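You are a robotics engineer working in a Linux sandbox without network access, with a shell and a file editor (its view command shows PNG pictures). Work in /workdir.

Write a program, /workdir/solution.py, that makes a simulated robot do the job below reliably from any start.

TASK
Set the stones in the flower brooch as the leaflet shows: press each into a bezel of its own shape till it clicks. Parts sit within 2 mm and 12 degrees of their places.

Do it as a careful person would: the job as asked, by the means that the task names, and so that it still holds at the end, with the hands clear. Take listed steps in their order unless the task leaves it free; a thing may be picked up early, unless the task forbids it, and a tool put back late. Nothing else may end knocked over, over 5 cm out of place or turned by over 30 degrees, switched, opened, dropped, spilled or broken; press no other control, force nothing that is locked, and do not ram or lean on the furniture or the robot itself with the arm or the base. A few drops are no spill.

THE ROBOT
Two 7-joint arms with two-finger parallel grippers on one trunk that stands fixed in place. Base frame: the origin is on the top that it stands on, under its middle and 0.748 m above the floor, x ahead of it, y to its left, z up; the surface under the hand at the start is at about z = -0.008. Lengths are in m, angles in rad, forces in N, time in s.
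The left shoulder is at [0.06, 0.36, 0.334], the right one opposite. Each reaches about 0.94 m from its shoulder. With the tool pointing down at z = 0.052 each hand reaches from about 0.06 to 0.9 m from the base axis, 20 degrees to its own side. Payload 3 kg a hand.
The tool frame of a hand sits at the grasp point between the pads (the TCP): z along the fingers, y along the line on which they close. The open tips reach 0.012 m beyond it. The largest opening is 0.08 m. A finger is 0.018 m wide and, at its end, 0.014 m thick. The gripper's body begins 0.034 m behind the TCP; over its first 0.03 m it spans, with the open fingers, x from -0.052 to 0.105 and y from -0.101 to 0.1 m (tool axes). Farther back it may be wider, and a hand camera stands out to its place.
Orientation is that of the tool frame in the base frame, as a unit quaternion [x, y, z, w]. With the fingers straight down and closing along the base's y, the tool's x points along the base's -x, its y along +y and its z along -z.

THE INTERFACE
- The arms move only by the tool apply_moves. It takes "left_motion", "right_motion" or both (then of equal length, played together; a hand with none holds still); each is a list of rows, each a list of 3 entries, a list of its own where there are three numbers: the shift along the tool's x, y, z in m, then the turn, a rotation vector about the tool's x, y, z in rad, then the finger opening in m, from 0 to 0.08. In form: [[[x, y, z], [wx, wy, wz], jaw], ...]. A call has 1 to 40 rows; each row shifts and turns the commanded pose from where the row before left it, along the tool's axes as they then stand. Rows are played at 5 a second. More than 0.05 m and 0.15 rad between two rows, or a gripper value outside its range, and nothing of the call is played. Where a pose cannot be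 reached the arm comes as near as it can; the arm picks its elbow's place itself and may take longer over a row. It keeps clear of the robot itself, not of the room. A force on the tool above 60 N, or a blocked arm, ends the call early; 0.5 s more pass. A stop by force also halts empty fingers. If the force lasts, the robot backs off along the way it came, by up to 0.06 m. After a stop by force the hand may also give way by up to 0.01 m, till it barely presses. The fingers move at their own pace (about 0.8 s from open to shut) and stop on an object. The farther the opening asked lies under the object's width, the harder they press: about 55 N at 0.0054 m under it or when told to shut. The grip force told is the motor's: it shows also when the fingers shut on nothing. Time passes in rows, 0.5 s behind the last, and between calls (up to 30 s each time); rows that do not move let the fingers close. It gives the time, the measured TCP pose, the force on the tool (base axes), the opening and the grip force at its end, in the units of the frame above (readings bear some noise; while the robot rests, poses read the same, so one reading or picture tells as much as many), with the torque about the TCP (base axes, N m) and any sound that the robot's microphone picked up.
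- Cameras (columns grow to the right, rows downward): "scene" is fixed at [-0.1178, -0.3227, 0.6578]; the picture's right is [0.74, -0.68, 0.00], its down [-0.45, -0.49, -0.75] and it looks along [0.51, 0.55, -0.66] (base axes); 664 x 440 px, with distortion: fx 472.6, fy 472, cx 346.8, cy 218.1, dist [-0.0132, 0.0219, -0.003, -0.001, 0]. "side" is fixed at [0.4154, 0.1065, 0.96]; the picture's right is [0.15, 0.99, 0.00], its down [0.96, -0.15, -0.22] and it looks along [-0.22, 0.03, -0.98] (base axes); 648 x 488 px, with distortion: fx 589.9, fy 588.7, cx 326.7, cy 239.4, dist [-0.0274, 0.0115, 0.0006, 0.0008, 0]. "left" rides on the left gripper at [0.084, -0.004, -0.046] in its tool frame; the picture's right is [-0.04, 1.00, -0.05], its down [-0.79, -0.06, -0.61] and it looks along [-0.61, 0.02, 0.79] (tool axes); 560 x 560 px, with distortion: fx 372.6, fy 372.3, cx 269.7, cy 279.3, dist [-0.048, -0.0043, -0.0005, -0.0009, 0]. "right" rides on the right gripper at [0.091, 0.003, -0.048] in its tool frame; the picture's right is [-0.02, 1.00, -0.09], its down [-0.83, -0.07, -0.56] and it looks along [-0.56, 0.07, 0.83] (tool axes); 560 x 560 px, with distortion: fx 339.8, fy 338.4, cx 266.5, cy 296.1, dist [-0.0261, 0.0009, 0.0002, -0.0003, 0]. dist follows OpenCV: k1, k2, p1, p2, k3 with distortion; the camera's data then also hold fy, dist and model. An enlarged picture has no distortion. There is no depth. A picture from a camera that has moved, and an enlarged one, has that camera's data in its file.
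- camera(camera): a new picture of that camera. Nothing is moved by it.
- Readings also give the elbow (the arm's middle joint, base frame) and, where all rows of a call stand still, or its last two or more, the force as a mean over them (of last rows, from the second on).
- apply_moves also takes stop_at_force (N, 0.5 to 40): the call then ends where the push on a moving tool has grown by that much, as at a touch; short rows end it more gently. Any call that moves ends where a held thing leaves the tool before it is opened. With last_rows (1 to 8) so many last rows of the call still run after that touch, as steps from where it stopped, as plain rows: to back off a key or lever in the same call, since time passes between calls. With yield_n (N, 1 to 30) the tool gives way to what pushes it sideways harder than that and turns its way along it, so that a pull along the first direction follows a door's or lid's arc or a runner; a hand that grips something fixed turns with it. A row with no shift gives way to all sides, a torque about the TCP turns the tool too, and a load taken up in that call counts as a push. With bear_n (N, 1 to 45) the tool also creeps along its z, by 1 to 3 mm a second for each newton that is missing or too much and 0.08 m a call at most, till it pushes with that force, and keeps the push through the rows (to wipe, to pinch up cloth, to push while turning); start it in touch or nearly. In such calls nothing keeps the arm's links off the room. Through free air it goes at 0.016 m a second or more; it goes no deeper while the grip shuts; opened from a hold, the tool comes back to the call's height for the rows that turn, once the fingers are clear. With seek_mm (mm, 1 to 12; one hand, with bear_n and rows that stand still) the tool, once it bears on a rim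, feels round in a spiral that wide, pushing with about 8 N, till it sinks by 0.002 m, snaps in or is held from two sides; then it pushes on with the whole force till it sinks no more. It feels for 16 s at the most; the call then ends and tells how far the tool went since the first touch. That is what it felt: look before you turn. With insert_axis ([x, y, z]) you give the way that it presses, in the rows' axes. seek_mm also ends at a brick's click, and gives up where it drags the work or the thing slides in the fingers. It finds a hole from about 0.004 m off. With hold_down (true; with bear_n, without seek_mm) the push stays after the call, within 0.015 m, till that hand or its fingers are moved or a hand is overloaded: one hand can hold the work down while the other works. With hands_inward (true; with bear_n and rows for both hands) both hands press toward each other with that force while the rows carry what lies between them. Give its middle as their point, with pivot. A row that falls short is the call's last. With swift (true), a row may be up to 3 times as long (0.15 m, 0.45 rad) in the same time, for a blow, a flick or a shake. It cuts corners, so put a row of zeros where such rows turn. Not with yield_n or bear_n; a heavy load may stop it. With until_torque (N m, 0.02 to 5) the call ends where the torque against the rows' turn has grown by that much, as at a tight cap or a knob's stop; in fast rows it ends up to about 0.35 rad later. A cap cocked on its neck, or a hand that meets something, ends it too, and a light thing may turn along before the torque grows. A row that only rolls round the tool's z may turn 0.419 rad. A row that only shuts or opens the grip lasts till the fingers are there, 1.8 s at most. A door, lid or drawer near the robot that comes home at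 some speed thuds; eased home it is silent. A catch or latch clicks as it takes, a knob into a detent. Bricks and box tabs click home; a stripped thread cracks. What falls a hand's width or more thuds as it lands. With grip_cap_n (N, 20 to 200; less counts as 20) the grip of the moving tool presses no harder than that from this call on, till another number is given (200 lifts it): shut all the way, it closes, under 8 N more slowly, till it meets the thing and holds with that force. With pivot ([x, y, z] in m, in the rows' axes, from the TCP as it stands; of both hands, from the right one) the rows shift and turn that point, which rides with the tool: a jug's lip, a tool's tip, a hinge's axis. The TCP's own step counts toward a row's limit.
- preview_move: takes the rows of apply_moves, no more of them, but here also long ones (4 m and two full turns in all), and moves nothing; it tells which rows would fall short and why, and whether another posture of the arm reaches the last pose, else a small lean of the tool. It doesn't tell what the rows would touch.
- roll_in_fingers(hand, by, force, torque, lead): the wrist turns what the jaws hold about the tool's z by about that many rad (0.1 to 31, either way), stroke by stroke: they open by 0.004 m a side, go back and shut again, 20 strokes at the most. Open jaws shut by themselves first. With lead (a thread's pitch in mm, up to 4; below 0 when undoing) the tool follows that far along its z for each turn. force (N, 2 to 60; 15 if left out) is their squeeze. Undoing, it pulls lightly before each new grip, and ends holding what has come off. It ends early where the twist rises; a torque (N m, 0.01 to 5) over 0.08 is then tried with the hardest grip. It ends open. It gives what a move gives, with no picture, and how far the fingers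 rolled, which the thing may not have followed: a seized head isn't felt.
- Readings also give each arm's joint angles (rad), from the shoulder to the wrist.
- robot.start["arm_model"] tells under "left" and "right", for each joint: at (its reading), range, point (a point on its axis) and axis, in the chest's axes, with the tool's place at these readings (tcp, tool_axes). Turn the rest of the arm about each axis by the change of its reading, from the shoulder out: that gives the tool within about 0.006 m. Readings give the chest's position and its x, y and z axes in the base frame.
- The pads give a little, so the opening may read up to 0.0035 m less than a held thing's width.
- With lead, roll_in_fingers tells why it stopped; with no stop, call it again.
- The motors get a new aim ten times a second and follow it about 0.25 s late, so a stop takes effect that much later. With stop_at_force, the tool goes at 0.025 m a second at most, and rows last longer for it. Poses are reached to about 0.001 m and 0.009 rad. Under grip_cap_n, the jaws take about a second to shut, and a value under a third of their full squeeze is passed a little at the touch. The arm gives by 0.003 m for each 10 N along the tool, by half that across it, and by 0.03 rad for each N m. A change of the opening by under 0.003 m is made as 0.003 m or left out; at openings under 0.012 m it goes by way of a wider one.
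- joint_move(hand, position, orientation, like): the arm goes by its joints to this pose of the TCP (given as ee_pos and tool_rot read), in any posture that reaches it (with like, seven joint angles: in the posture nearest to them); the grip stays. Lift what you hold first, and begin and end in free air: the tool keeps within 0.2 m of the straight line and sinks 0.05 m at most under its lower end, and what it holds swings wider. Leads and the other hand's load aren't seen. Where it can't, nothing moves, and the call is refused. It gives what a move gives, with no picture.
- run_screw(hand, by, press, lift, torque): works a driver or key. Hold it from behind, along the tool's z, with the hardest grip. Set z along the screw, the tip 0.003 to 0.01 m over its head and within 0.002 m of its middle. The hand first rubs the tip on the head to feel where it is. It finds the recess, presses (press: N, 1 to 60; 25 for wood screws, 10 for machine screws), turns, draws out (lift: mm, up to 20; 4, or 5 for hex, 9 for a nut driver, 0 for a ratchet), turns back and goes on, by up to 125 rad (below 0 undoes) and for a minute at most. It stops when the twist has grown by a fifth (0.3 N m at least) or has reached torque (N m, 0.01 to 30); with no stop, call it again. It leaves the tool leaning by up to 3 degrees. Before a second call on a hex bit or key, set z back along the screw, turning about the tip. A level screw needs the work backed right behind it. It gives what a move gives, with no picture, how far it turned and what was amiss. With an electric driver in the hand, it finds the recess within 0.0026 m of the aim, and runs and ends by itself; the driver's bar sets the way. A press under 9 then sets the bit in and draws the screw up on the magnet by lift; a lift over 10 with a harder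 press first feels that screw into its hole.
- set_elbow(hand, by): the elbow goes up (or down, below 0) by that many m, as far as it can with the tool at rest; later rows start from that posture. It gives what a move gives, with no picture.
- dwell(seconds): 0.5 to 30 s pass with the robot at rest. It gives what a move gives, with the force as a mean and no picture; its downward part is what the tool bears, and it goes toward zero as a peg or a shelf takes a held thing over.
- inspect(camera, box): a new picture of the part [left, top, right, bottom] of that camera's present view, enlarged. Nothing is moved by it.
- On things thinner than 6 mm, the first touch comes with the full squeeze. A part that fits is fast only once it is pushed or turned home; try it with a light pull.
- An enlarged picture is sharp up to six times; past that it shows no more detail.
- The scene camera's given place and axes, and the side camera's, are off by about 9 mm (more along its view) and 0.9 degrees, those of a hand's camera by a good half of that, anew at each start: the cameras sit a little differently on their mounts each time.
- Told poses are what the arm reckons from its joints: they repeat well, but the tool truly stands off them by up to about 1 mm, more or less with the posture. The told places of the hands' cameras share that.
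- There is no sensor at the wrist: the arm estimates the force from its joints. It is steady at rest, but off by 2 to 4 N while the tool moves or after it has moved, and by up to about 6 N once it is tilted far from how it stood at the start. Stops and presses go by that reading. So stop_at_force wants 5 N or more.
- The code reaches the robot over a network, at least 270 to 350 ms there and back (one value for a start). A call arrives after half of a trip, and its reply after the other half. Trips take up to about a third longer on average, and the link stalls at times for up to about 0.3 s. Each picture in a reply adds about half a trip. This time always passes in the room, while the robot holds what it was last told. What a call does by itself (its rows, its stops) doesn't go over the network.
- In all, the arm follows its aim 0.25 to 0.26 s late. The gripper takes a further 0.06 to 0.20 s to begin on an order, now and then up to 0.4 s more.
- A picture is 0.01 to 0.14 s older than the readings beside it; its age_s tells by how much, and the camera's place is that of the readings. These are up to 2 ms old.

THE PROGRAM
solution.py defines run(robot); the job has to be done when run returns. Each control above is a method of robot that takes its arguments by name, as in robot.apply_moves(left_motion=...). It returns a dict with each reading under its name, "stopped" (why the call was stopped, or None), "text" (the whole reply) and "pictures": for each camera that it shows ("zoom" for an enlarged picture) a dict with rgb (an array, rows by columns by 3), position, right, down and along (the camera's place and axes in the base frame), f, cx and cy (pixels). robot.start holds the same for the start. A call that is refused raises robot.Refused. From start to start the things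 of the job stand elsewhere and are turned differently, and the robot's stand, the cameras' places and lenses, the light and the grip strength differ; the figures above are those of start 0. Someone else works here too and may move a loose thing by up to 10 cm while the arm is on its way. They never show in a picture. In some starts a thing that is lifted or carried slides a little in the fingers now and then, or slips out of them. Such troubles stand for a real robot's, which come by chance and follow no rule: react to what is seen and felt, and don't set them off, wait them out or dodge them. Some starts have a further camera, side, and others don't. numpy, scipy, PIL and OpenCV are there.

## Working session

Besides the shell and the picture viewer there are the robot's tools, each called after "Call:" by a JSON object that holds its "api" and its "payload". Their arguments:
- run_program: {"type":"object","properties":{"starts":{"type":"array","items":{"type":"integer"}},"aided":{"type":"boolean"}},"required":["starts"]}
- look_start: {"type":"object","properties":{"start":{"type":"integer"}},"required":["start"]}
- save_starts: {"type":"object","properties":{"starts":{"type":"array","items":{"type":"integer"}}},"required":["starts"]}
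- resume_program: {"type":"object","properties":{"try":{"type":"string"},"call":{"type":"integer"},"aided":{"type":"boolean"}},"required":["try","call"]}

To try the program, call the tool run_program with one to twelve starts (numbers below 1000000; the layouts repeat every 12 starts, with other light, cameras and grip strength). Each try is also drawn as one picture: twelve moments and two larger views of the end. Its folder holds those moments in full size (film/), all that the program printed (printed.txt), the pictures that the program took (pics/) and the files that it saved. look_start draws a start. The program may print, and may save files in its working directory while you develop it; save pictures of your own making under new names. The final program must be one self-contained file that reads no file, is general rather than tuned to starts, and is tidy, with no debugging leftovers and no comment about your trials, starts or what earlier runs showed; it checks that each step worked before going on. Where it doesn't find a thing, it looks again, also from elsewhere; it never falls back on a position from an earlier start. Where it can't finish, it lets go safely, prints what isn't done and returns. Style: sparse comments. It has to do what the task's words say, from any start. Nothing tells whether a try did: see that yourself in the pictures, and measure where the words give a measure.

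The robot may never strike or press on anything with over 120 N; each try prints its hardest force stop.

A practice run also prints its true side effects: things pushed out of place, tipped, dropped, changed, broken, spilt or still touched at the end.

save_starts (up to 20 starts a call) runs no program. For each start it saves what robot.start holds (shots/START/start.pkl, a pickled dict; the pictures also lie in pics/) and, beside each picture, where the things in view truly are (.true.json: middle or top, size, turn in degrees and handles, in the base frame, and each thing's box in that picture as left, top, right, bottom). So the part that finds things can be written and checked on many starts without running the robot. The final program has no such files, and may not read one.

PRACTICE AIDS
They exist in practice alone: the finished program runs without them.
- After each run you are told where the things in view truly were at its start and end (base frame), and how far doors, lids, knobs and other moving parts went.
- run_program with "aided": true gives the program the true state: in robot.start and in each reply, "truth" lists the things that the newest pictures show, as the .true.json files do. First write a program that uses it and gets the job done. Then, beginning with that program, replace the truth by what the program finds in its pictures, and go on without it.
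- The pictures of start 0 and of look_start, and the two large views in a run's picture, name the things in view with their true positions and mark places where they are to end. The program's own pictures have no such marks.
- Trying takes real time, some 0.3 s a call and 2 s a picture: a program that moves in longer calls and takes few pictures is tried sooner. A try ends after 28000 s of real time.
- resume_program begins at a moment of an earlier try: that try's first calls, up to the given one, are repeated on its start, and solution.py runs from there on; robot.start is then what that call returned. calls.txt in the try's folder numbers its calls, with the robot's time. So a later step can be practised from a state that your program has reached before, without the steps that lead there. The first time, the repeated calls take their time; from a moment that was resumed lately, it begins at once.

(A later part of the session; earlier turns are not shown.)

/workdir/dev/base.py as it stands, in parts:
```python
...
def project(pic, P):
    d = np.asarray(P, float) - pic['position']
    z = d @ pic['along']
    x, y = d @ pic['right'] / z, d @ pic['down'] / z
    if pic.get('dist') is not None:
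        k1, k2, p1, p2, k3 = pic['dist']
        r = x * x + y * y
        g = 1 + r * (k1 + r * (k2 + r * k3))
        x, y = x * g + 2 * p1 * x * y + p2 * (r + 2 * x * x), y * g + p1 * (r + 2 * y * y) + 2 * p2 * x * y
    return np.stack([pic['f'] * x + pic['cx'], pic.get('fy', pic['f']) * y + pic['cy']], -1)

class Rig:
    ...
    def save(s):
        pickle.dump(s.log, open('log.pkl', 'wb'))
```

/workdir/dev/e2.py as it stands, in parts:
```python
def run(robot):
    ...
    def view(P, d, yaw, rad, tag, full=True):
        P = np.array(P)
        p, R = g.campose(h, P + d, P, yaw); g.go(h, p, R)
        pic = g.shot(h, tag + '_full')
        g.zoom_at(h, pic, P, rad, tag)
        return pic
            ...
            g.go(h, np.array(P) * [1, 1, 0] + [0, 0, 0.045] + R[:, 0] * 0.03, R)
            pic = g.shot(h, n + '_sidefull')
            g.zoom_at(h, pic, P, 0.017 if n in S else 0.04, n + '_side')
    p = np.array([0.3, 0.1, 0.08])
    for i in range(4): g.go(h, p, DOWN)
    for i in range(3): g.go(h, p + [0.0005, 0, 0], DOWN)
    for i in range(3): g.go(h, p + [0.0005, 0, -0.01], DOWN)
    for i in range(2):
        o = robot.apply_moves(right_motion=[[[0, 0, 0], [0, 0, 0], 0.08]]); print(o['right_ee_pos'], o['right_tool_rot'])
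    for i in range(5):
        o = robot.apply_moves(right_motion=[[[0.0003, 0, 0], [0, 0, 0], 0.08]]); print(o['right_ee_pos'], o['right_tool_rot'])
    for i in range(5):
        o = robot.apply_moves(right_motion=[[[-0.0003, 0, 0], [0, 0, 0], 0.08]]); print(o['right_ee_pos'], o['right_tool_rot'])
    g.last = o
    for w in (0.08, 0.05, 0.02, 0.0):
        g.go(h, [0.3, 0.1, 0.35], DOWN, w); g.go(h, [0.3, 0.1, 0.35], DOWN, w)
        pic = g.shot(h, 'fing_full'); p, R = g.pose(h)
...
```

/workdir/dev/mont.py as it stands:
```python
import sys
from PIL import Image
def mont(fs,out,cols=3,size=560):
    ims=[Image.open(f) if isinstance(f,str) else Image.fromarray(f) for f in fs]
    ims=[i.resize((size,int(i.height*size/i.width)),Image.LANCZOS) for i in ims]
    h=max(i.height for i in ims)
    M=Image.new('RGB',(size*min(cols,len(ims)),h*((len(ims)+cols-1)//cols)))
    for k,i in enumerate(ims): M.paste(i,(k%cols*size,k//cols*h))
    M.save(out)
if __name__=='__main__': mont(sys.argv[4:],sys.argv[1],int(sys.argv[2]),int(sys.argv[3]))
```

```bash
cd /workdir; head -30 runs/004_start0/printed.txt | cut -c1-100; python3 - <<'E'
import sys; sys.path.insert(0,'dev')
from base import *
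from mont import mont
L=pickle.load(open('runs/004_start0/log.pkl','rb'))
print([(i,l[0]) for i,l in enumerate(L) if 'full' not in l[0]])
mont([l[2]['rgb'][100:460,100:460] for l in L if l[0].endswith('_top')]+[l[2]['rgb'] for l in L if l[0].endswith('_side')][:8],'tmp/a.png',4,480)
mont([l[2]['rgb'] for l in L if l[0] in('flower','stem','br_side','bs_side')],'tmp/b.png',3,620)
E
```

```text
go left [0.38 0.5  0.35] err [-1.  -0.1  0. ] [ 0.    -0.002  0.   ] [0.0, -1.7, -1.6] 0.08 []
go right [ 0.35 -0.1   0.33] err [ 0.  -0.4 -0.6] [-0.004 -0.004  0.   ] [-0.5, 2.7, -1.7] 0.08 []
go right [0.3258 0.1058 0.1803] err [-0.5 -0.2 -1. ] [0.008 0.003 0.   ] [1.4, 1.1, 0.7] 0.08 []
go right [0.3116 0.1503 0.1803] err [0.6 0.2 1. ] [-0.006 -0.002  0.004] [-0.1, 0.3, 1.0] 0.08 []
go right [0.2961 0.0698 0.1803] err [0.1 0.1 0.1] [ 0.001 -0.002 -0.003] [-1.0, 1.0, -1.0] 0.08 []
go right [0.2497 0.0753 0.1803] err [-0.5 -0.2 -0.4] [-0.003  0.001  0.002] [-1.7, 1.8, -0.5] 0.08 [
go right [0.2688 0.0951 0.1803] err [0.1 0.1 0.4] [ 0.005 -0.001 -0.002] [-0.3, 1.8, -2.3] 0.08 []
go right [0.2718 0.0271 0.1803] err [ 0.6 -0.2  0. ] [-0.     0.006  0.   ] [-1.4, 2.0, -0.9] 0.08 [
go right [0.3398 0.1401 0.0893] err [-0.5 -0.1 -0.8] [-0.002 -0.005 -0.003] [-1.0, 1.3, -1.0] 0.08 [
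go right [0.3468 0.0351 0.0893] err [ 0.2 -0.2 -0.1] [-0.     0.001 -0.001] [1.1, 2.2, -1.6] 0.08 []
go right [ 0.2088 -0.0029  0.0893] err [0.4 0.7 0.1] [-0.003  0.    -0.   ] [0.5, 1.1, 0.3] 0.08 []
go right [0.2058 0.1561 0.0913] err [-0.7  0.3  1. ] [0.008 0.001 0.002] [-1.0, 0.5, -0.5] 0.08 []
go right [0.349 0.218 0.045] err [-13.6  -6.9   4.8] [0.006 0.059 0.002] [-1.7, 0.0, -0.7] 0.08 []
go right [0.319 0.188 0.045] err [ 0.1 -0.3 -0.8] [ 0.    -0.002 -0.004] [-0.8, 3.3, -0.7] 0.08 []
go right [0.356 0.113 0.045] err [-0.9 -0.6  0.2] [0.006 0.003 0.012] [-0.7, 2.9, -3.3] 0.08 []
go right [0.326 0.083 0.045] err [0.1 0.  0.3] [-0.002 -0.002 -0.008] [-0.7, 1.9, 1.5] 0.08 []
go right [0.218 0.075 0.045] err [-0.2  0.8  0.8] [ 0.004 -0.007  0.008] [0.4, 1.9, -1.1] 0.08 []
go right [0.188 0.045 0.045] err [ 0.1 -0.1 -0.2] [-0.006 -0.002 -0.01 ] [-0.8, 0.7, -2.0] 0.08 []
go right [0.215 0.234 0.045] err [ -4.7 -37.5  -1.4] [-0.004 -0.007 -0.303] [0.1, 0.1, -1.7] 0.08 []
go right [0.185 0.204 0.045] err [15.9 -4.8 -0.1] [-0.004 -0.002  0.795] [0.8, 1.0, -2.9] 0.08 []
go right [0.278 0.173 0.045] err [-4.7  1.9 -0.2] [ 0.003  0.    -0.053] [-1.6, 2.1, 0.3] 0.08 []
go right [0.248 0.143 0.045] err [ 0.3 -0.4  0.4] [0.004 0.    0.004] [0.0, 0.7, -0.5] 0.08 []
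go right [0.278 0.105 0.045] err [-0.6  0.6  0.1] [-0.     0.006  0.004] [-1.0, -0.3, -1.4] 0.08 []
go right [0.248 0.075 0.045] err [0.6 0.1 0.4] [ 0.    -0.002 -0.002] [-0.7, 3.4, -2.2] 0.08 []
go right [0.3  0.1  0.08] err [-0.5 -0.7 -0.1] [0.004 0.    0.   ] [-2.0, -0.2, -1.4] 0.08 []
go right [0.3  0.1  0.08] err [-0.4  0.6 -0.3] [0.006 0.    0.002] [-1.6, -0.7, -0.6] 0.08 []
go right [0.3  0.1  0.08] err [ 0.5 -0.3 -0.4] [-0.01   0.     0.002] [-1.8, -0.3, -1.2] 0.08 []
go right [0.3  0.1  0.08] err [0.5 0.  0.5] [0.006 0.    0.002] [-1.6, -0.2, -0.7] 0.08 []
go right [0.3005 0.1    0.08  ] err [0.  0.1 0. ] [ 0.006  0.    -0.006] [-0.8, 0.3, 0.2] 0.08 []
go right [0.3005 0.1    0.08  ] err [-0.2 -0.1  0. ] [-0.008  0.     0.002] [-1.1, -0.4, 1.0] 0.08 [
[(1, 'block'), (3, 'block'), (5, 'block'), (7, 'block'), (9, 'flower'), (11, 'stem'), (13, 'petal_top'), (15, 'leaf_top'), (17, 'bud_top'), (19, 'pearl_top'), (21, 'petal_side'), (23, 'petal_side'), (25, 'leaf_side'), (27, 'leaf_side'), (29, 'bud_side'), (31, 'bud_side'), (33, 'pearl_side'), (35, 'pearl_side'), (37, 'br_side'), (39, 'br_side'), (41, 'bs_side'), (43, 'bs_side'), (45, 'fing'), (46, 'fing'), (48, 'fing'), (49, 'fing'), (51, 'fing'), (52, 'fing'), (54, 'fing'), (55, 'fing')]
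```

View /workdir/tmp/a.png

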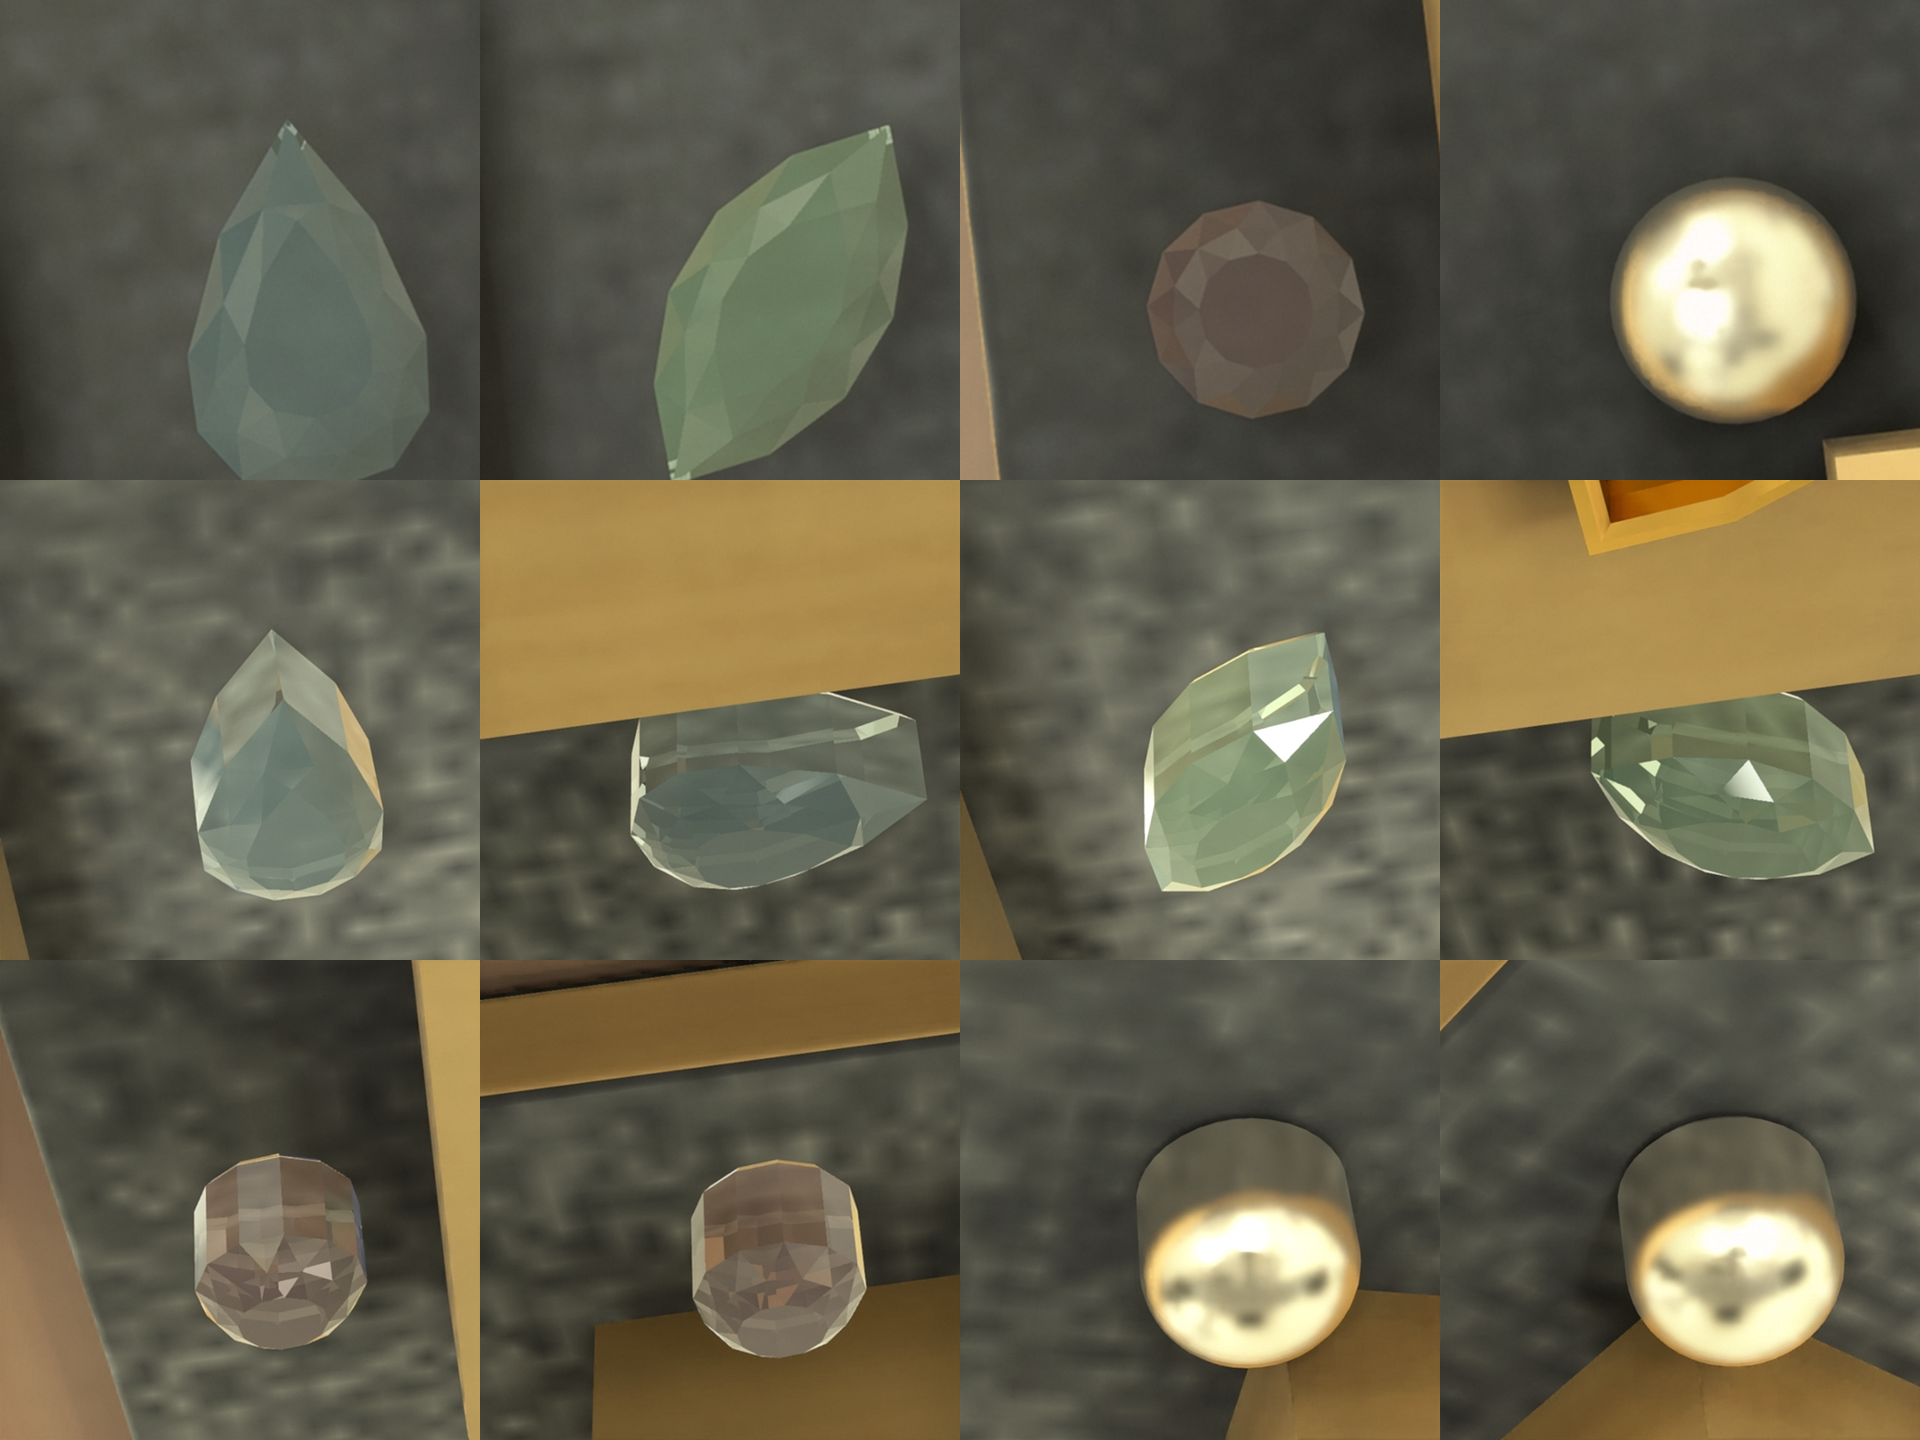

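View /workdir/tmp/b.png

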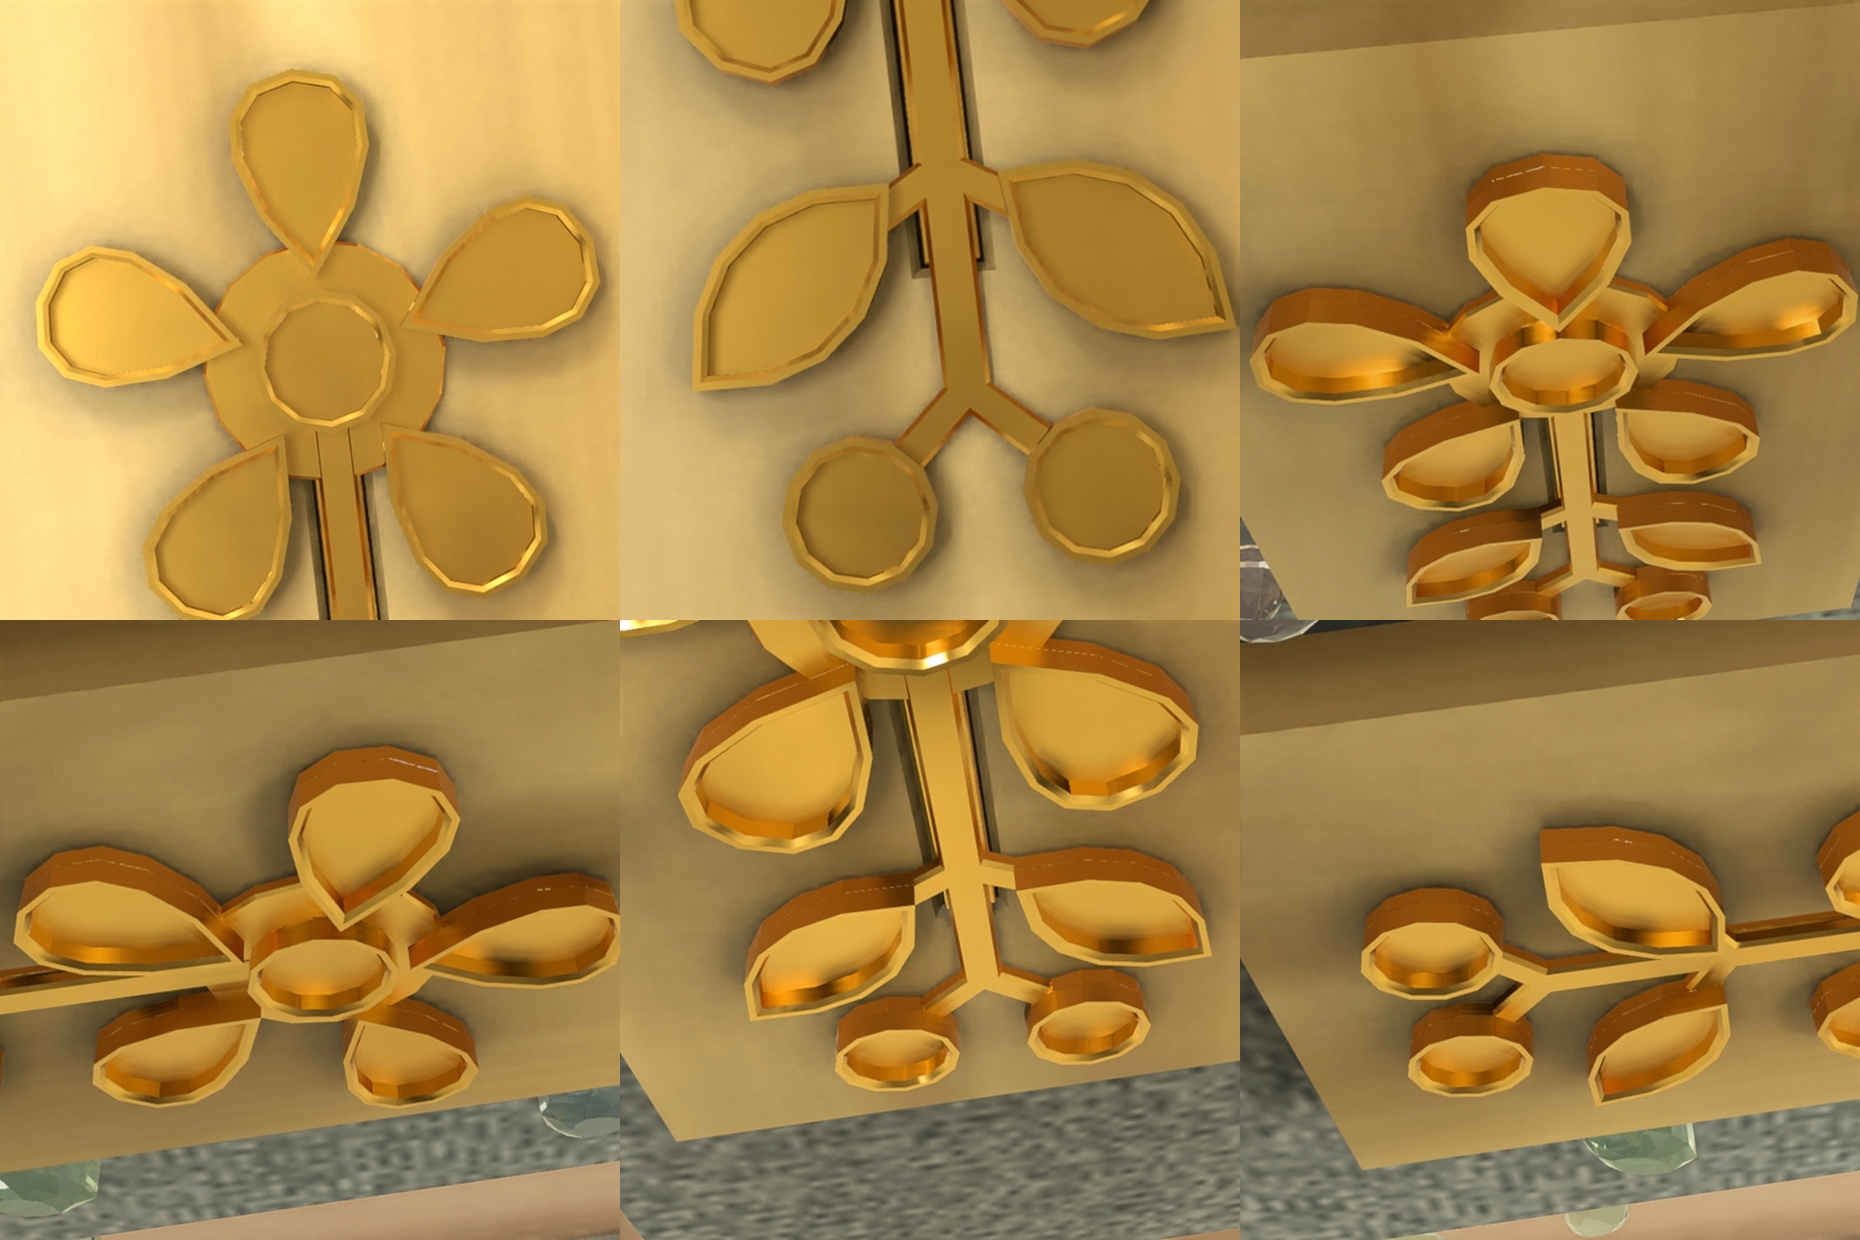

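```bash
cd /workdir; python3 - <<'E'
import sys; sys.path.insert(0,'dev')
from base import *
from mont import mont
L=pickle.load(open('runs/004_start0/log.pkl','rb'))
mont([L[i][2]['rgb'] for i in (45,46,54,51,52,50)],'tmp/a.png',3,560)
for i in (20,32,34,36):
    print([ (k,v) for k,v in L[i][4].items() if 'reach' in k or k=='right_joint angles'])
E
```

```text
[('right_joint angles', [1.908, 0.948, -0.859, 1.833, 1.038, 0.82, 2.073]), ('right hand out of reach, approached as far as the arm can', "row 5 (row 5: the arm would meet the robot's body; short by 0.016 m and 0.052 rad)")]
[('right_joint angles', [2.103, 0.799, -0.78, 2.032, 0.89, 0.698, 2.005]), ('right hand out of reach, approached as far as the arm can', 'row 10 (row 10: the arm would meet the other arm; short by 0.006 m and 0.052 rad)')]
[('right_joint angles', [2.042, 0.742, -0.695, 2.047, 0.803, 0.641, 1.597]), ('right hand out of reach, approached as far as the arm can', "row 5 (row 5: the arm would meet the robot's body; short by 0.003 m and 0.122 rad)")]
[('right_joint angles', [2.086, 0.878, -0.894, 2.023, 1.026, 0.78, 2.066]), ('right hand out of reach, approached as far as the arm can', "row 6 (row 6: the arm would meet the robot's body; short by 0.005 m and 0.052 rad)")]
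```

View /workdir/tmp/a.png

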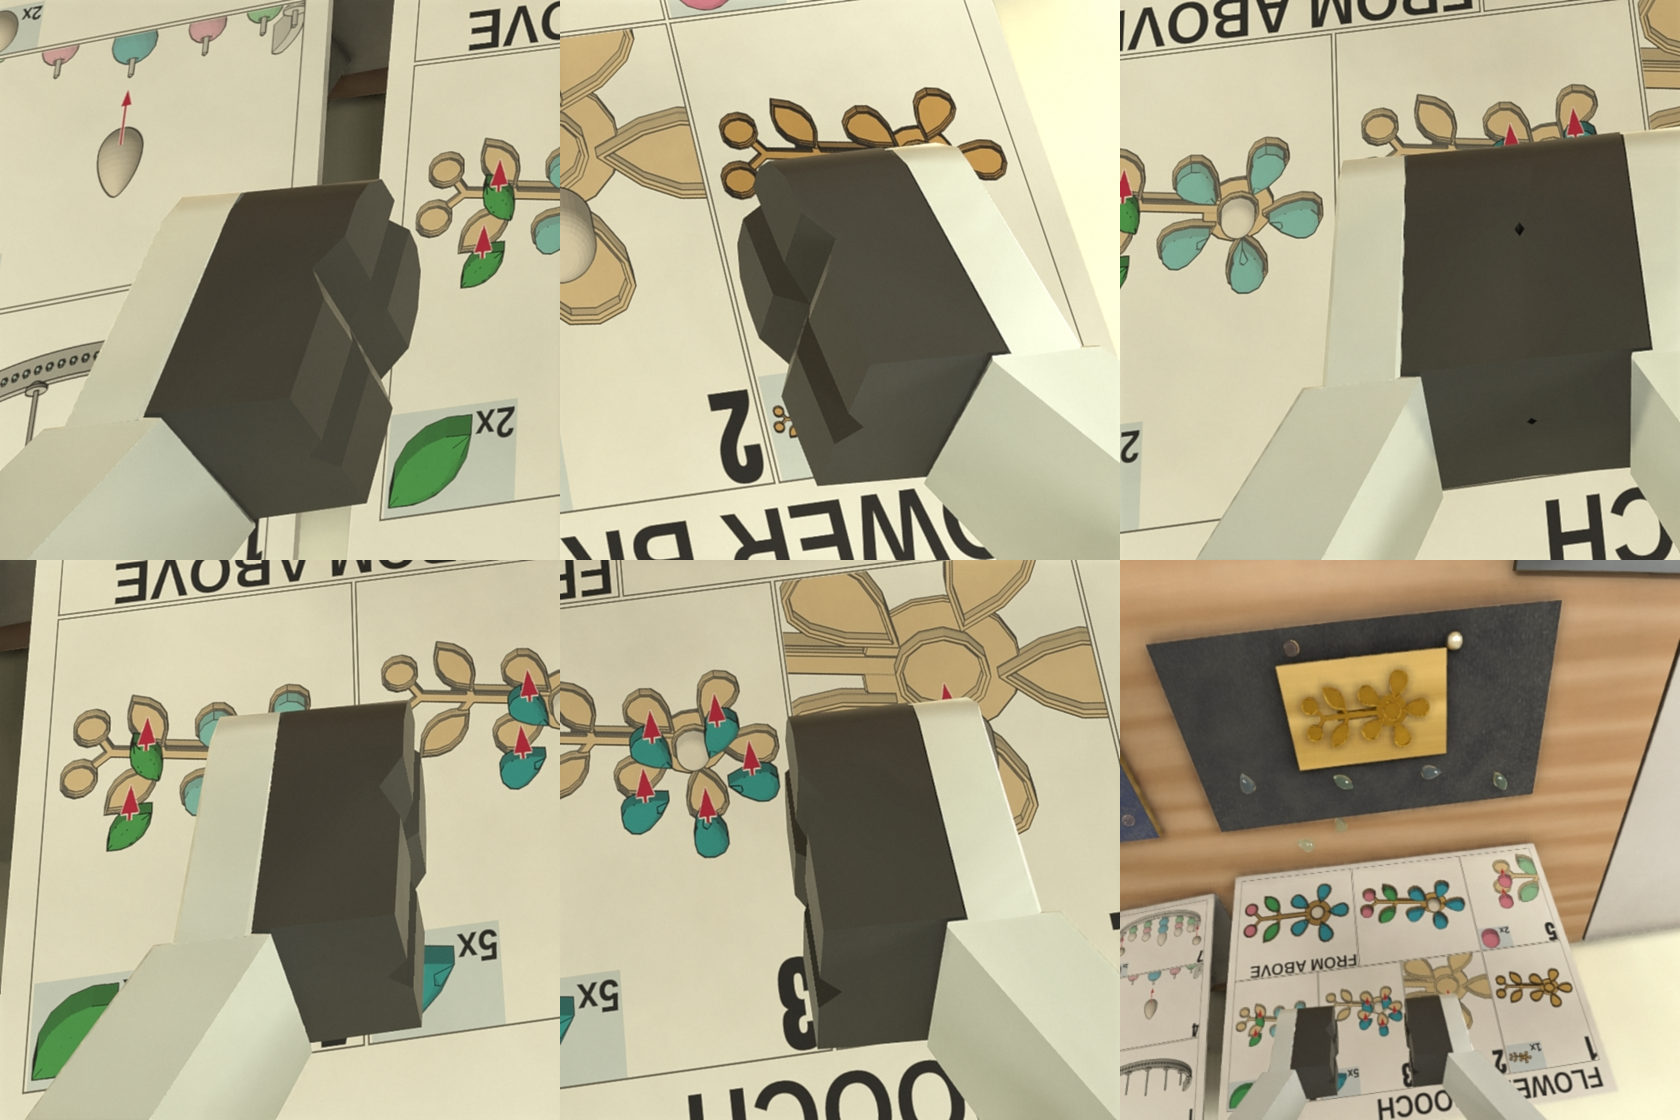

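```bash
cd /workdir; mkdir -p src; cat > src/10_core.py <<'E'
import numpy as np
import cv2
from scipy.optimize import least_squares
from scipy.spatial.transform import Rotation as Rot

MM = 1e-3
UP = np.array([0.0, 0.0, 1.0])


# ---------------------------------------------------------------- frames

def unit(v):
    v = np.asarray(v, float)
    return v / (np.linalg.norm(v, axis=-1, keepdims=True) + 1e-12)


def wrap(a, period=2 * np.pi):
    return (a + period / 2) % period - period / 2


def frame(p=(0, 0, 0), w=(0, 0, 0)):
    T = np.eye(4)
    T[:3, :3] = cv2.Rodrigues(np.array(w, float))[0]
    T[:3, 3] = p
    return T


def flat(x, y, z, yaw=0.0):
    return frame((x, y, z), (0, 0, yaw))


def inv(T):
    S = np.eye(4)
    S[:3, :3] = T[:3, :3].T
    S[:3, 3] = -T[:3, 3] @ T[:3, :3]
    return S


def carry(T, P):
    return np.asarray(P, float) @ T[:3, :3].T + T[:3, 3]


def shifted(T, d):
    S = T.copy()
    S[:3, 3] += d
    return S


def rotvec(T):
    return Rot.from_matrix(T[:3, :3]).as_rotvec()


def yaw_of(T):
    return np.arctan2(T[1, 0], T[0, 0])


def at_height(xy, z):
    return np.column_stack([xy, np.full(len(xy), z)])


def along_edges(A, B, step, trim=0.0):
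    """Points spread along the segments A-B, and the segments' directions at them."""
    A, B = np.asarray(A, float), np.asarray(B, float)
    n = np.maximum(1, np.round(np.linalg.norm(B - A, axis=1) / step)).astype(int)
    i = np.repeat(np.arange(len(A)), n)
    t = trim + (1 - 2 * trim) * np.concatenate([(np.arange(k) + 0.5) / k for k in n])
    return A[i] + (B - A)[i] * t[:, None], unit(B - A)[i]


def along_loop(P, step, trim=0.0):
    return along_edges(P, np.roll(P, -1, 0), step, trim)


def rectangle(length, width):
    return np.array([[1, 1], [-1, 1], [-1, -1], [1, -1]]) * [length / 2, width / 2]


# ---------------------------------------------------------------- pictures and edges

class View:
    """An enlarged (distortion-free) picture, with the pose of the tool that carried the camera."""

    def __init__(self, pic, tool, mount):
        self.rgb = np.ascontiguousarray(pic["rgb"])
        self.img = cv2.GaussianBlur(self.rgb.astype(np.float32), (0, 0), 0.7)
        self.f = np.array([pic["f"], pic.get("fy", pic["f"])])
        self.c = np.array([pic["cx"], pic["cy"]])
        self.size = np.array(self.rgb.shape[1::-1])
        self.tool = tool
        self.cam = tool @ mount
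        self.clear = np.ones(self.rgb.shape[:2], np.uint8)

    @property
    def eye(self):
        return self.cam[:3, 3]

    def pixels(self, Q):
        return Q[..., :2] / np.maximum(Q[..., 2:], 1e-3) * self.f + self.c

    def project(self, P):
        return self.pixels(carry(inv(self.cam), P))

    def on_plane(self, uv, z):
        xy = (np.asarray(uv, float) - self.c) / self.f
        d = xy @ self.cam[:3, :2].T + self.cam[:3, 2]
        return self.eye + d * (z - self.eye[2]) / d[..., 2:]

    def px_per_m(self, P):
        return self.f[0] / ((P - self.eye) @ self.cam[:3, 2])

    def sees(self, uv, margin=3):
        ok = np.all((uv > margin) & (uv < self.size - 1 - margin), -1)
        ij = np.clip(np.round(uv), 0, self.size - 1).astype(int)
        return ok & (self.clear[ij[..., 1], ij[..., 0]] > 0)

    def sample(self, uv):
        uv = uv.astype(np.float32)
        return cv2.remap(self.img, uv[..., 0], uv[..., 1], cv2.INTER_LINEAR, borderMode=cv2.BORDER_REPLICATE)


def edge_normals(view, Q, D):
    uv = view.pixels(Q)
    t = unit(view.pixels(Q + 1e-4 * D) - uv)
    return uv, np.column_stack([t[:, 1], -t[:, 0]])


def snap(view, uv, normal, reach):
    """Offset to the best edge along each normal, and that edge's strength (0 if there is none)."""
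    k = np.arange(-reach - 2, reach + 3)
    line = uv[:, None] + k[None, :, None] * normal[:, None]
    side = normal[:, None, ::-1] * [1, -1]
    prof = sum(view.sample(line + s * side) for s in (-1.5, 0, 1.5)) / 3
    g = np.linalg.norm(prof[:, 2:] - prof[:, :-2], axis=2)
    a, b, c = g[:, :-2], g[:, 1:-1], g[:, 2:]
    merit = (b >= a) * (b > c) * b / (b + 12) * np.exp(-0.7 * (k[2:-2] / reach) ** 2)
    j = merit.argmax(1)
    i = np.arange(len(uv))
    a, b, c = a[i, j], b[i, j], c[i, j]
    return j - reach + np.clip(0.5 * (c - a) / (2 * b - a - c + 1e-6), -0.5, 0.5), b * (merit[i, j] > 0)
E
cat > dev/cal0.py <<'E'
import sys,pickle; sys.path.insert(0,'/workdir/dev')
exec(open('/workdir/src/10_core.py').read())
from mont import mont
np.set_printoptions(precision=3,suppress=True,linewidth=150)
def camT(p):
    T=np.eye(4); M=np.stack([p['right'],p['down'],p['along']],1); u,_,v=np.linalg.svd(M); T[:3,:3]=u@v; T[:3,3]=p['position']; return T
def toolT(o,h): 
    T=np.eye(4); T[:3,:3]=Rot.from_quat(o[h+'_tool_rot']).as_matrix(); T[:3,3]=o[h+'_ee_pos']; return T
def load(run,h):
    L=pickle.load(open(f'/workdir/runs/{run}/log.pkl','rb'))
    Ms=[inv(toolT(l[4],h))@camT(l[2]) for l in L if l[1]==h]
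    M=frame(np.mean([m[:3,3] for m in Ms],0),Rot.from_matrix([m[:3,:3] for m in Ms]).mean().as_rotvec())
    V=[]
    for l in L:
        p=dict(l[2])
        if 'dist' in p:
            K=np.array([[p['f'],0,p['cx']],[0,p['fy'],p['cy']],[0,0,1]]); p['rgb']=cv2.undistort(p['rgb'],K,p['dist'])
        v=View(p,camT(p)@inv(M),M); v.tag=l[0]; v.o=l[4]; V.append(v)
    return V,M
def gfit(views,model,x,reaches,scale,prior=None,verbose=True,minstr=5):
    # model(x,v,k)->(A,B) segments in camera coords, fixed topology
    for reach in reaches:
        obs=[]
        for k,v in enumerate(views):
            A,B,*sel=model(x,v,k,None)
            n=np.clip((np.linalg.norm(v.pixels(A)-v.pixels(B),axis=1)/5).astype(int),1,60)
            i=np.repeat(np.arange(len(A)),n); t=(0.05+0.9*np.concatenate([(np.arange(m)+.5)/m for m in n]))[:,None]
            uv,nr=edge_normals(v,A[i]+(B-A)[i]*t,unit(B-A)[i]); d,s=snap(v,uv,nr,reach)
            ok=v.sees(uv)&(s>minstr); obs.append((i[ok],t[ok],(uv+nr*d[:,None])[ok],nr[ok],sel))
        def res(x,split=False):
            out=[]
            for k,(v,(i,t,q,nr,sel)) in enumerate(zip(views,obs)):
                A,B,*_=model(x,v,k,sel[0] if sel else None); out.append(((v.pixels(A[i]+(B-A)[i]*t)-q)*nr).sum(1))
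            return out if split else np.concatenate(out+([prior(x)] if prior else []))
        x=least_squares(res,x,x_scale=scale,loss='cauchy',f_scale=max(0.6,reach/6),max_nfev=30).x
    if verbose: print('med px',np.array([np.median(abs(r)) if len(r) else -1 for r in res(x,True)]))
    return x
def draw(v,A,B,col=(255,0,0),im=None):
    im=v.rgb.copy() if im is None else im
    for a,b in zip(v.pixels(A),v.pixels(B)): cv2.line(im,tuple((a*16).astype(int)),tuple((b*16).astype(int)),col,1,cv2.LINE_AA,4)
    return im
if __name__=='__main__':
    V,M=load('004_start0','right'); print(M)
    v=V[1]; m=(v.rgb[...,0].astype(int)-v.rgb[...,2]>65).astype(np.uint8)
    for v in V[1:8:2]:
        m=(v.rgb[...,1].astype(int)-v.rgb[...,2]>45).astype(np.uint8)
        c=max(cv2.findContours(m,0,1)[0],key=cv2.contourArea)[:,0]
        print(cv2.minAreaRect((v.on_plane(c,0.017)[:,:2]*1000).astype(np.float32)))
    def model(x,v,k,sel):
        P=carry(inv(v.tool@M@frame(x[:3],x[3:6]))@flat(*x[6:10]),at_height(rectangle(*x[10:12]),0))
        if len(x)>12: P=P+x[12+3*k:15+3*k]@v.cam[:3,:3]
        return P,np.roll(P,-1,0)
    x=np.r_[np.zeros(6),0.278,0.115,0.017,np.radians(-86),0.166,0.1]
    sc=[1e-3]*3+[1e-2]*3+[1e-3]*3+[1e-2]+[1e-3]*2
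    x=gfit(V[0:8:2],model,x,[15,8,4],sc,lambda x:x[:6]/sc[:6]*.1); print(x*1e3)
    vs=V[:8]+V[8:44:2]+[V[44]]
    x=gfit(vs,model,x,[15,8,4,3],sc); print(x*1e3)
    y=gfit(vs,model,np.r_[x,np.zeros(3*len(vs))],[4,3],sc+[1e-3]*3*len(vs),lambda x:x[12:]*1e3*.5); print(y[:12]*1e3); print(y[12:].reshape(-1,3).T*1e3)
    np.save('/workdir/tmp/cal0.npy',y[:12])
E
python3 dev/cal0.py
```

```text
[[-0.019 -0.829 -0.558  0.09 ]
 [ 0.996 -0.067  0.066  0.004]
 [-0.092 -0.554  0.827 -0.048]
 [ 0.     0.     0.     1.   ]]
((276.4293212890625, 125.96338653564453), (115.35723114013672, 181.150390625), 4.0522894859313965)
((271.759765625, 128.79193115234375), (115.60562896728516, 182.19393920898438), 4.094006061553955)
((277.1729736328125, 121.18605041503906), (115.71678924560547, 182.07688903808594), 4.016758918762207)
((273.1094665527344, 117.64546966552734), (115.53726196289062, 181.63739013671875), 4.079594135284424)
med px [0.046 0.032 0.058 0.051]
[   -3.562    -3.641    -6.14      1.786     0.815   -12.586   277.836   116.34     22.003 -1487.334   168.417   105.49 ]
med px [0.27  0.152 0.101 0.075 0.158 0.411 0.105 0.237 0.116 0.254 0.109 0.312 0.134 0.377 0.213 0.105 0.459 0.637 0.374 0.764 0.166 0.291 0.292 0.136
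 0.267 0.174 0.283]
[   -3.099    -5.032     1.019    -3.073    -0.812    -0.369   277.848   116.392    18.337 -1499.606   166.008   103.875]
med px [0.037 0.026 0.031 0.029 0.045 0.038 0.028 0.024 0.034 0.043 0.041 0.048 0.091 0.107 0.038 0.055 0.054 0.054 0.159 0.089 0.062 0.06  0.072 0.092
 0.079 0.077 0.078]
[   -3.278    -4.783     0.56     -2.583     0.166    -1.656   277.858   116.346    18.763 -1498.349   166.098   103.983]
[[-0.044  0.014 -0.067 -0.014  0.008  0.306  0.058  0.058  0.079 -0.112  0.02   0.048 -0.29  -0.006 -0.05   0.109 -0.372 -0.083 -0.124 -0.009  0.344
   0.27   0.087  0.218 -0.017 -0.025 -0.441]
 [-0.099  0.085  0.111  0.286 -0.143 -0.151 -0.041 -0.264  0.116  0.369 -0.336 -0.004  0.     0.541 -0.083 -0.109  0.103 -0.013  0.257  0.316 -0.268
  -0.197 -0.232  0.061  0.117  0.006 -0.353]
 [ 0.175 -0.06   0.05  -0.224  0.027 -0.17   0.175  0.009  0.142  0.128  0.048  0.068  0.26   0.376  0.11   0.014 -0.138 -0.272 -0.173  0.26  -0.356
  -0.31  -0.07  -0.164 -0.181  0.047  0.217]]
```

```bash
cd /workdir; cat > dev/cal1.py <<'E'
exec(open('/workdir/dev/cal0.py').read().split("if __name__")[0])
V,M=load('004_start0','right'); c=np.load('tmp/cal0.npy'); C=M@frame(c[:3],c[3:6])
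pts={'near-top-outer':{45:(147,415),46:(448,352),51:(253,373),52:(406,358)},
 'far-top-inner':{45:(366,502),46:(259,485),51:(422,467),52:(257,488)},
 'near-top-inner':{45:(293,400),46:(303,367),51:(383,360),52:(276,370)},
 'near-bot-outer':{45:(243,195),46:(326,149),51:(281,153),52:(357,144)},
 'white-near':{45:(162,419),46:(433,355),51:(271,375),52:(388,360)},
 'white-far':{45:(255,523),46:(364,481),51:(311,487),52:(368,484)}}
for n,d in pts.items():
    def r(X): return np.concatenate([V[i].pixels(carry(inv(C),[X[0],(X[1]+V[i].o['right_width']/2)*(-1 if i in(45,51) else 1),X[2]]))-uv for i,uv in d.items()])
    s=least_squares(r,[0,0,0.]); print(n,s.x*1e3,s.fun)
E
python3 dev/cal1.py
```

```text
near-top-outer [ 8.711  9.42  -5.559] [-3.957  0.066 -4.92   1.485 -3.987 -0.956 -3.218  0.481]
far-top-inner [-8.206  0.021 -5.584] [-3.398 -0.049 -4.054  0.946 -3.475 -0.773 -2.677  0.752]
near-top-inner [ 5.381  1.291 -4.022] [ 0.682 -1.035  0.856  1.178 -2.12  -2.064 -1.589  2.018]
near-bot-outer [ 6.875 10.003 11.136] [ 1.461 -3.157  1.89   2.208 -3.767 -0.472 -3.467  1.631]
white-near [ 9.097  8.133 -5.906] [-3.598 -2.83  -3.96   2.711 -3.86  -2.105 -2.753  3.134]
white-far [-8.94   8.22  -5.829] [-2.666 -0.649 -3.182  1.112 -3.138 -0.185 -2.597  0.476]
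```

```bash
cd /workdir; cat > dev/geo1.py <<'E'
exec(open('/workdir/dev/cal0.py').read().split("if __name__")[0])
V,M=load('004_start0','right'); c=np.load('tmp/cal0.npy'); C=M@frame(c[:3],c[3:6])
for v in V: v.cam=v.tool@C
S=1.039
def sym(h): return np.vstack([h,(h[1:-1]*[1,-1])[::-1]])
def outline(n,q):
    if n=='petal': return sym(np.vstack([[q[0],0],np.reshape(q[1:11],(5,2)),[-q[0],0]]))
    if n=='leaf': return sym(np.array([[q[0],0],q[1:3],q[3:5],[-q[3],q[4]],[-q[1],q[2]],[-q[0],0]]))
    a=np.arange(12 if n=='bud' else 36)*2*np.pi/(12 if n=='bud' else 36); return q[0]*np.c_[np.cos(a),np.sin(a)]
def verts(n,q):
    o=outline(n,q[7:]); mid=(o+np.roll(o,-1,0))/2
    if n=='pearl':
        return np.vstack([at_height(o*q[5],0),at_height(o,q[6])]+[at_height(o*np.cos(a),q[0]+(q[4]-q[0])*np.sin(a)) for a in np.linspace(0,1.4,8)])
    cen=o.mean(0)
    return np.vstack([at_height(o*q[5],0),at_height(o,q[6]),at_height(o,q[0]),at_height(cen+(mid-cen)*q[1],q[2]),at_height(cen+(o-cen)*q[3],q[4])])
px=np.array([(288,120),(220,237),(188,355),(197,428),(240,478),(395,465),(430,410),(426,335),(374,221)])*.75+100
P=carry(inv(flat(.349,.188,0,np.radians(92))),V[13].on_plane(px,0.012))[:,:2]/S*1e3; print(P.T)
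px=(np.array([(889,125),(791,155),(716,211),(668,293),(653,385),(673,484),(907,225),(893,317),(844,398),(771,455)])-[480,0])*.75+100
P=carry(inv(flat(.356,.083,0,np.radians(-124))),V[15].on_plane(px,0.012))[:,:2]/S*1e3; print(P.T)
ims=[]
for n,pose,q,ks in (('petal',[.349,.188,92],[11,4.5,4.4,-2.2,6.8,-6.5,6.6,-9.4,4.4,-10.7,1.7],(13,21,23)),('leaf',[.356,.083,-124],[12.5,7.8,3.7,2.7,5.9],(15,25,27)),('bud',[.218,.045,146],[6.3],(17,29,31)),('pearl',[.215,.204,0],[7.4],(19,33,35))):
    vs=[V[k] for k in ks]
    if n=='petal': vs[2].clear[:280]=0
    if n=='leaf': vs[2].clear[:280]=0
    def model(x,v,k,sel):
        Q=carry(inv(v.cam)@flat(x[0],x[1],0.0042,x[2]),verts(n,x[12:])*S*1e-3+x[3+3*k:6+3*k])
        if sel is None: sel=cv2.convexHull(v.pixels(Q).astype(np.float32),returnPoints=False)[:,0]
        return Q[sel],Q[np.roll(sel,-1)],sel
    x0=np.r_[pose[0],pose[1],np.radians(pose[2]),np.zeros(9),[7.5,.82,9.3,.52,10.4,.93,.5] if n!='pearl' else [8.5,0,0,0,13.3,.93,.5],q]
    sc=np.r_[1e-3,1e-3,.1,[1e-3]*9,1,.1,1,.1,1,.1,1,np.ones(len(q))]
    pr=lambda w:(lambda x:((x-x0)/sc*np.r_[0,0,.1,[3]*9,w*np.ones(len(q)+7)]))
    x=gfit(vs,model,x0,[25,15,10],sc,pr(30)); x=gfit(vs,model,x,[10,8,6,5,4,3,3],sc,pr(1),minstr=3)
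    print(n,x[:12]*1e3,'\n',x[12:])
    ims+=[draw(v,*model(x,v,k,None)[:2]) for k,v in enumerate(vs[:2])]
mont([i[130:530,150:550] for i in ims],'tmp/a.png',4,400)
E
python3 dev/geo1.py
```

```text
[[11.684  5.074 -1.765 -6.13  -9.29  -9.232 -6.134 -1.673  5.315]
 [-0.274  4.286  6.721  6.524  4.207 -5.032 -7.356 -7.461 -4.902]]
[[-13.267  -8.685  -3.5     2.165   7.307  11.714  -8.751  -3.641   2.004   7.179]
 [ -0.19   -4.231  -6.293  -6.171  -4.061   0.047   3.846   6.007   6.048   4.12 ]]
med px [0.219 0.195 0.557]
med px [0.044 0.059 0.081]
petal [ 349.212  188.761 1615.665   -0.103   -0.072    0.033    0.006    0.168   -0.223    0.44    -0.036    0.229] 
 [  7.493   0.782   9.584   0.706   9.79    0.917   0.799  11.185   4.627   4.631  -2.376   7.132  -6.881   6.92  -10.005   4.465   3.832   1.7  ]
med px [0.084 0.18  0.146]
med px [0.031 0.079 0.063]
leaf [  356.274    83.812 -2155.086     0.028     0.108    -0.001     0.469    -0.046     0.019    -0.205    -0.041     0.095] 
 [ 7.209  0.797  9.194  0.47  10.489  0.963  0.466 12.565  8.016  4.043  2.804  6.143]
med px [0.053 0.152 0.142]
med px [0.035 0.098 0.099]
bud [ 217.9     45.74  2545.429   -0.118    0.211   -0.169    0.073   -0.025    0.077    0.023   -0.437    0.254] 
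 [ 7.409  0.8    9.349  0.545 10.3    0.916  0.643  6.535]
med px [0.803 0.119 0.119]
med px [0.745 0.08  0.082]
pearl [214.95  204.514  12.475   0.553  -0.363 -10.537   0.016  -0.014  -0.108  -0.1     0.236  -0.035] 
 [ 6.771 -0.     0.     0.    12.985  0.938  0.533  7.545]
```

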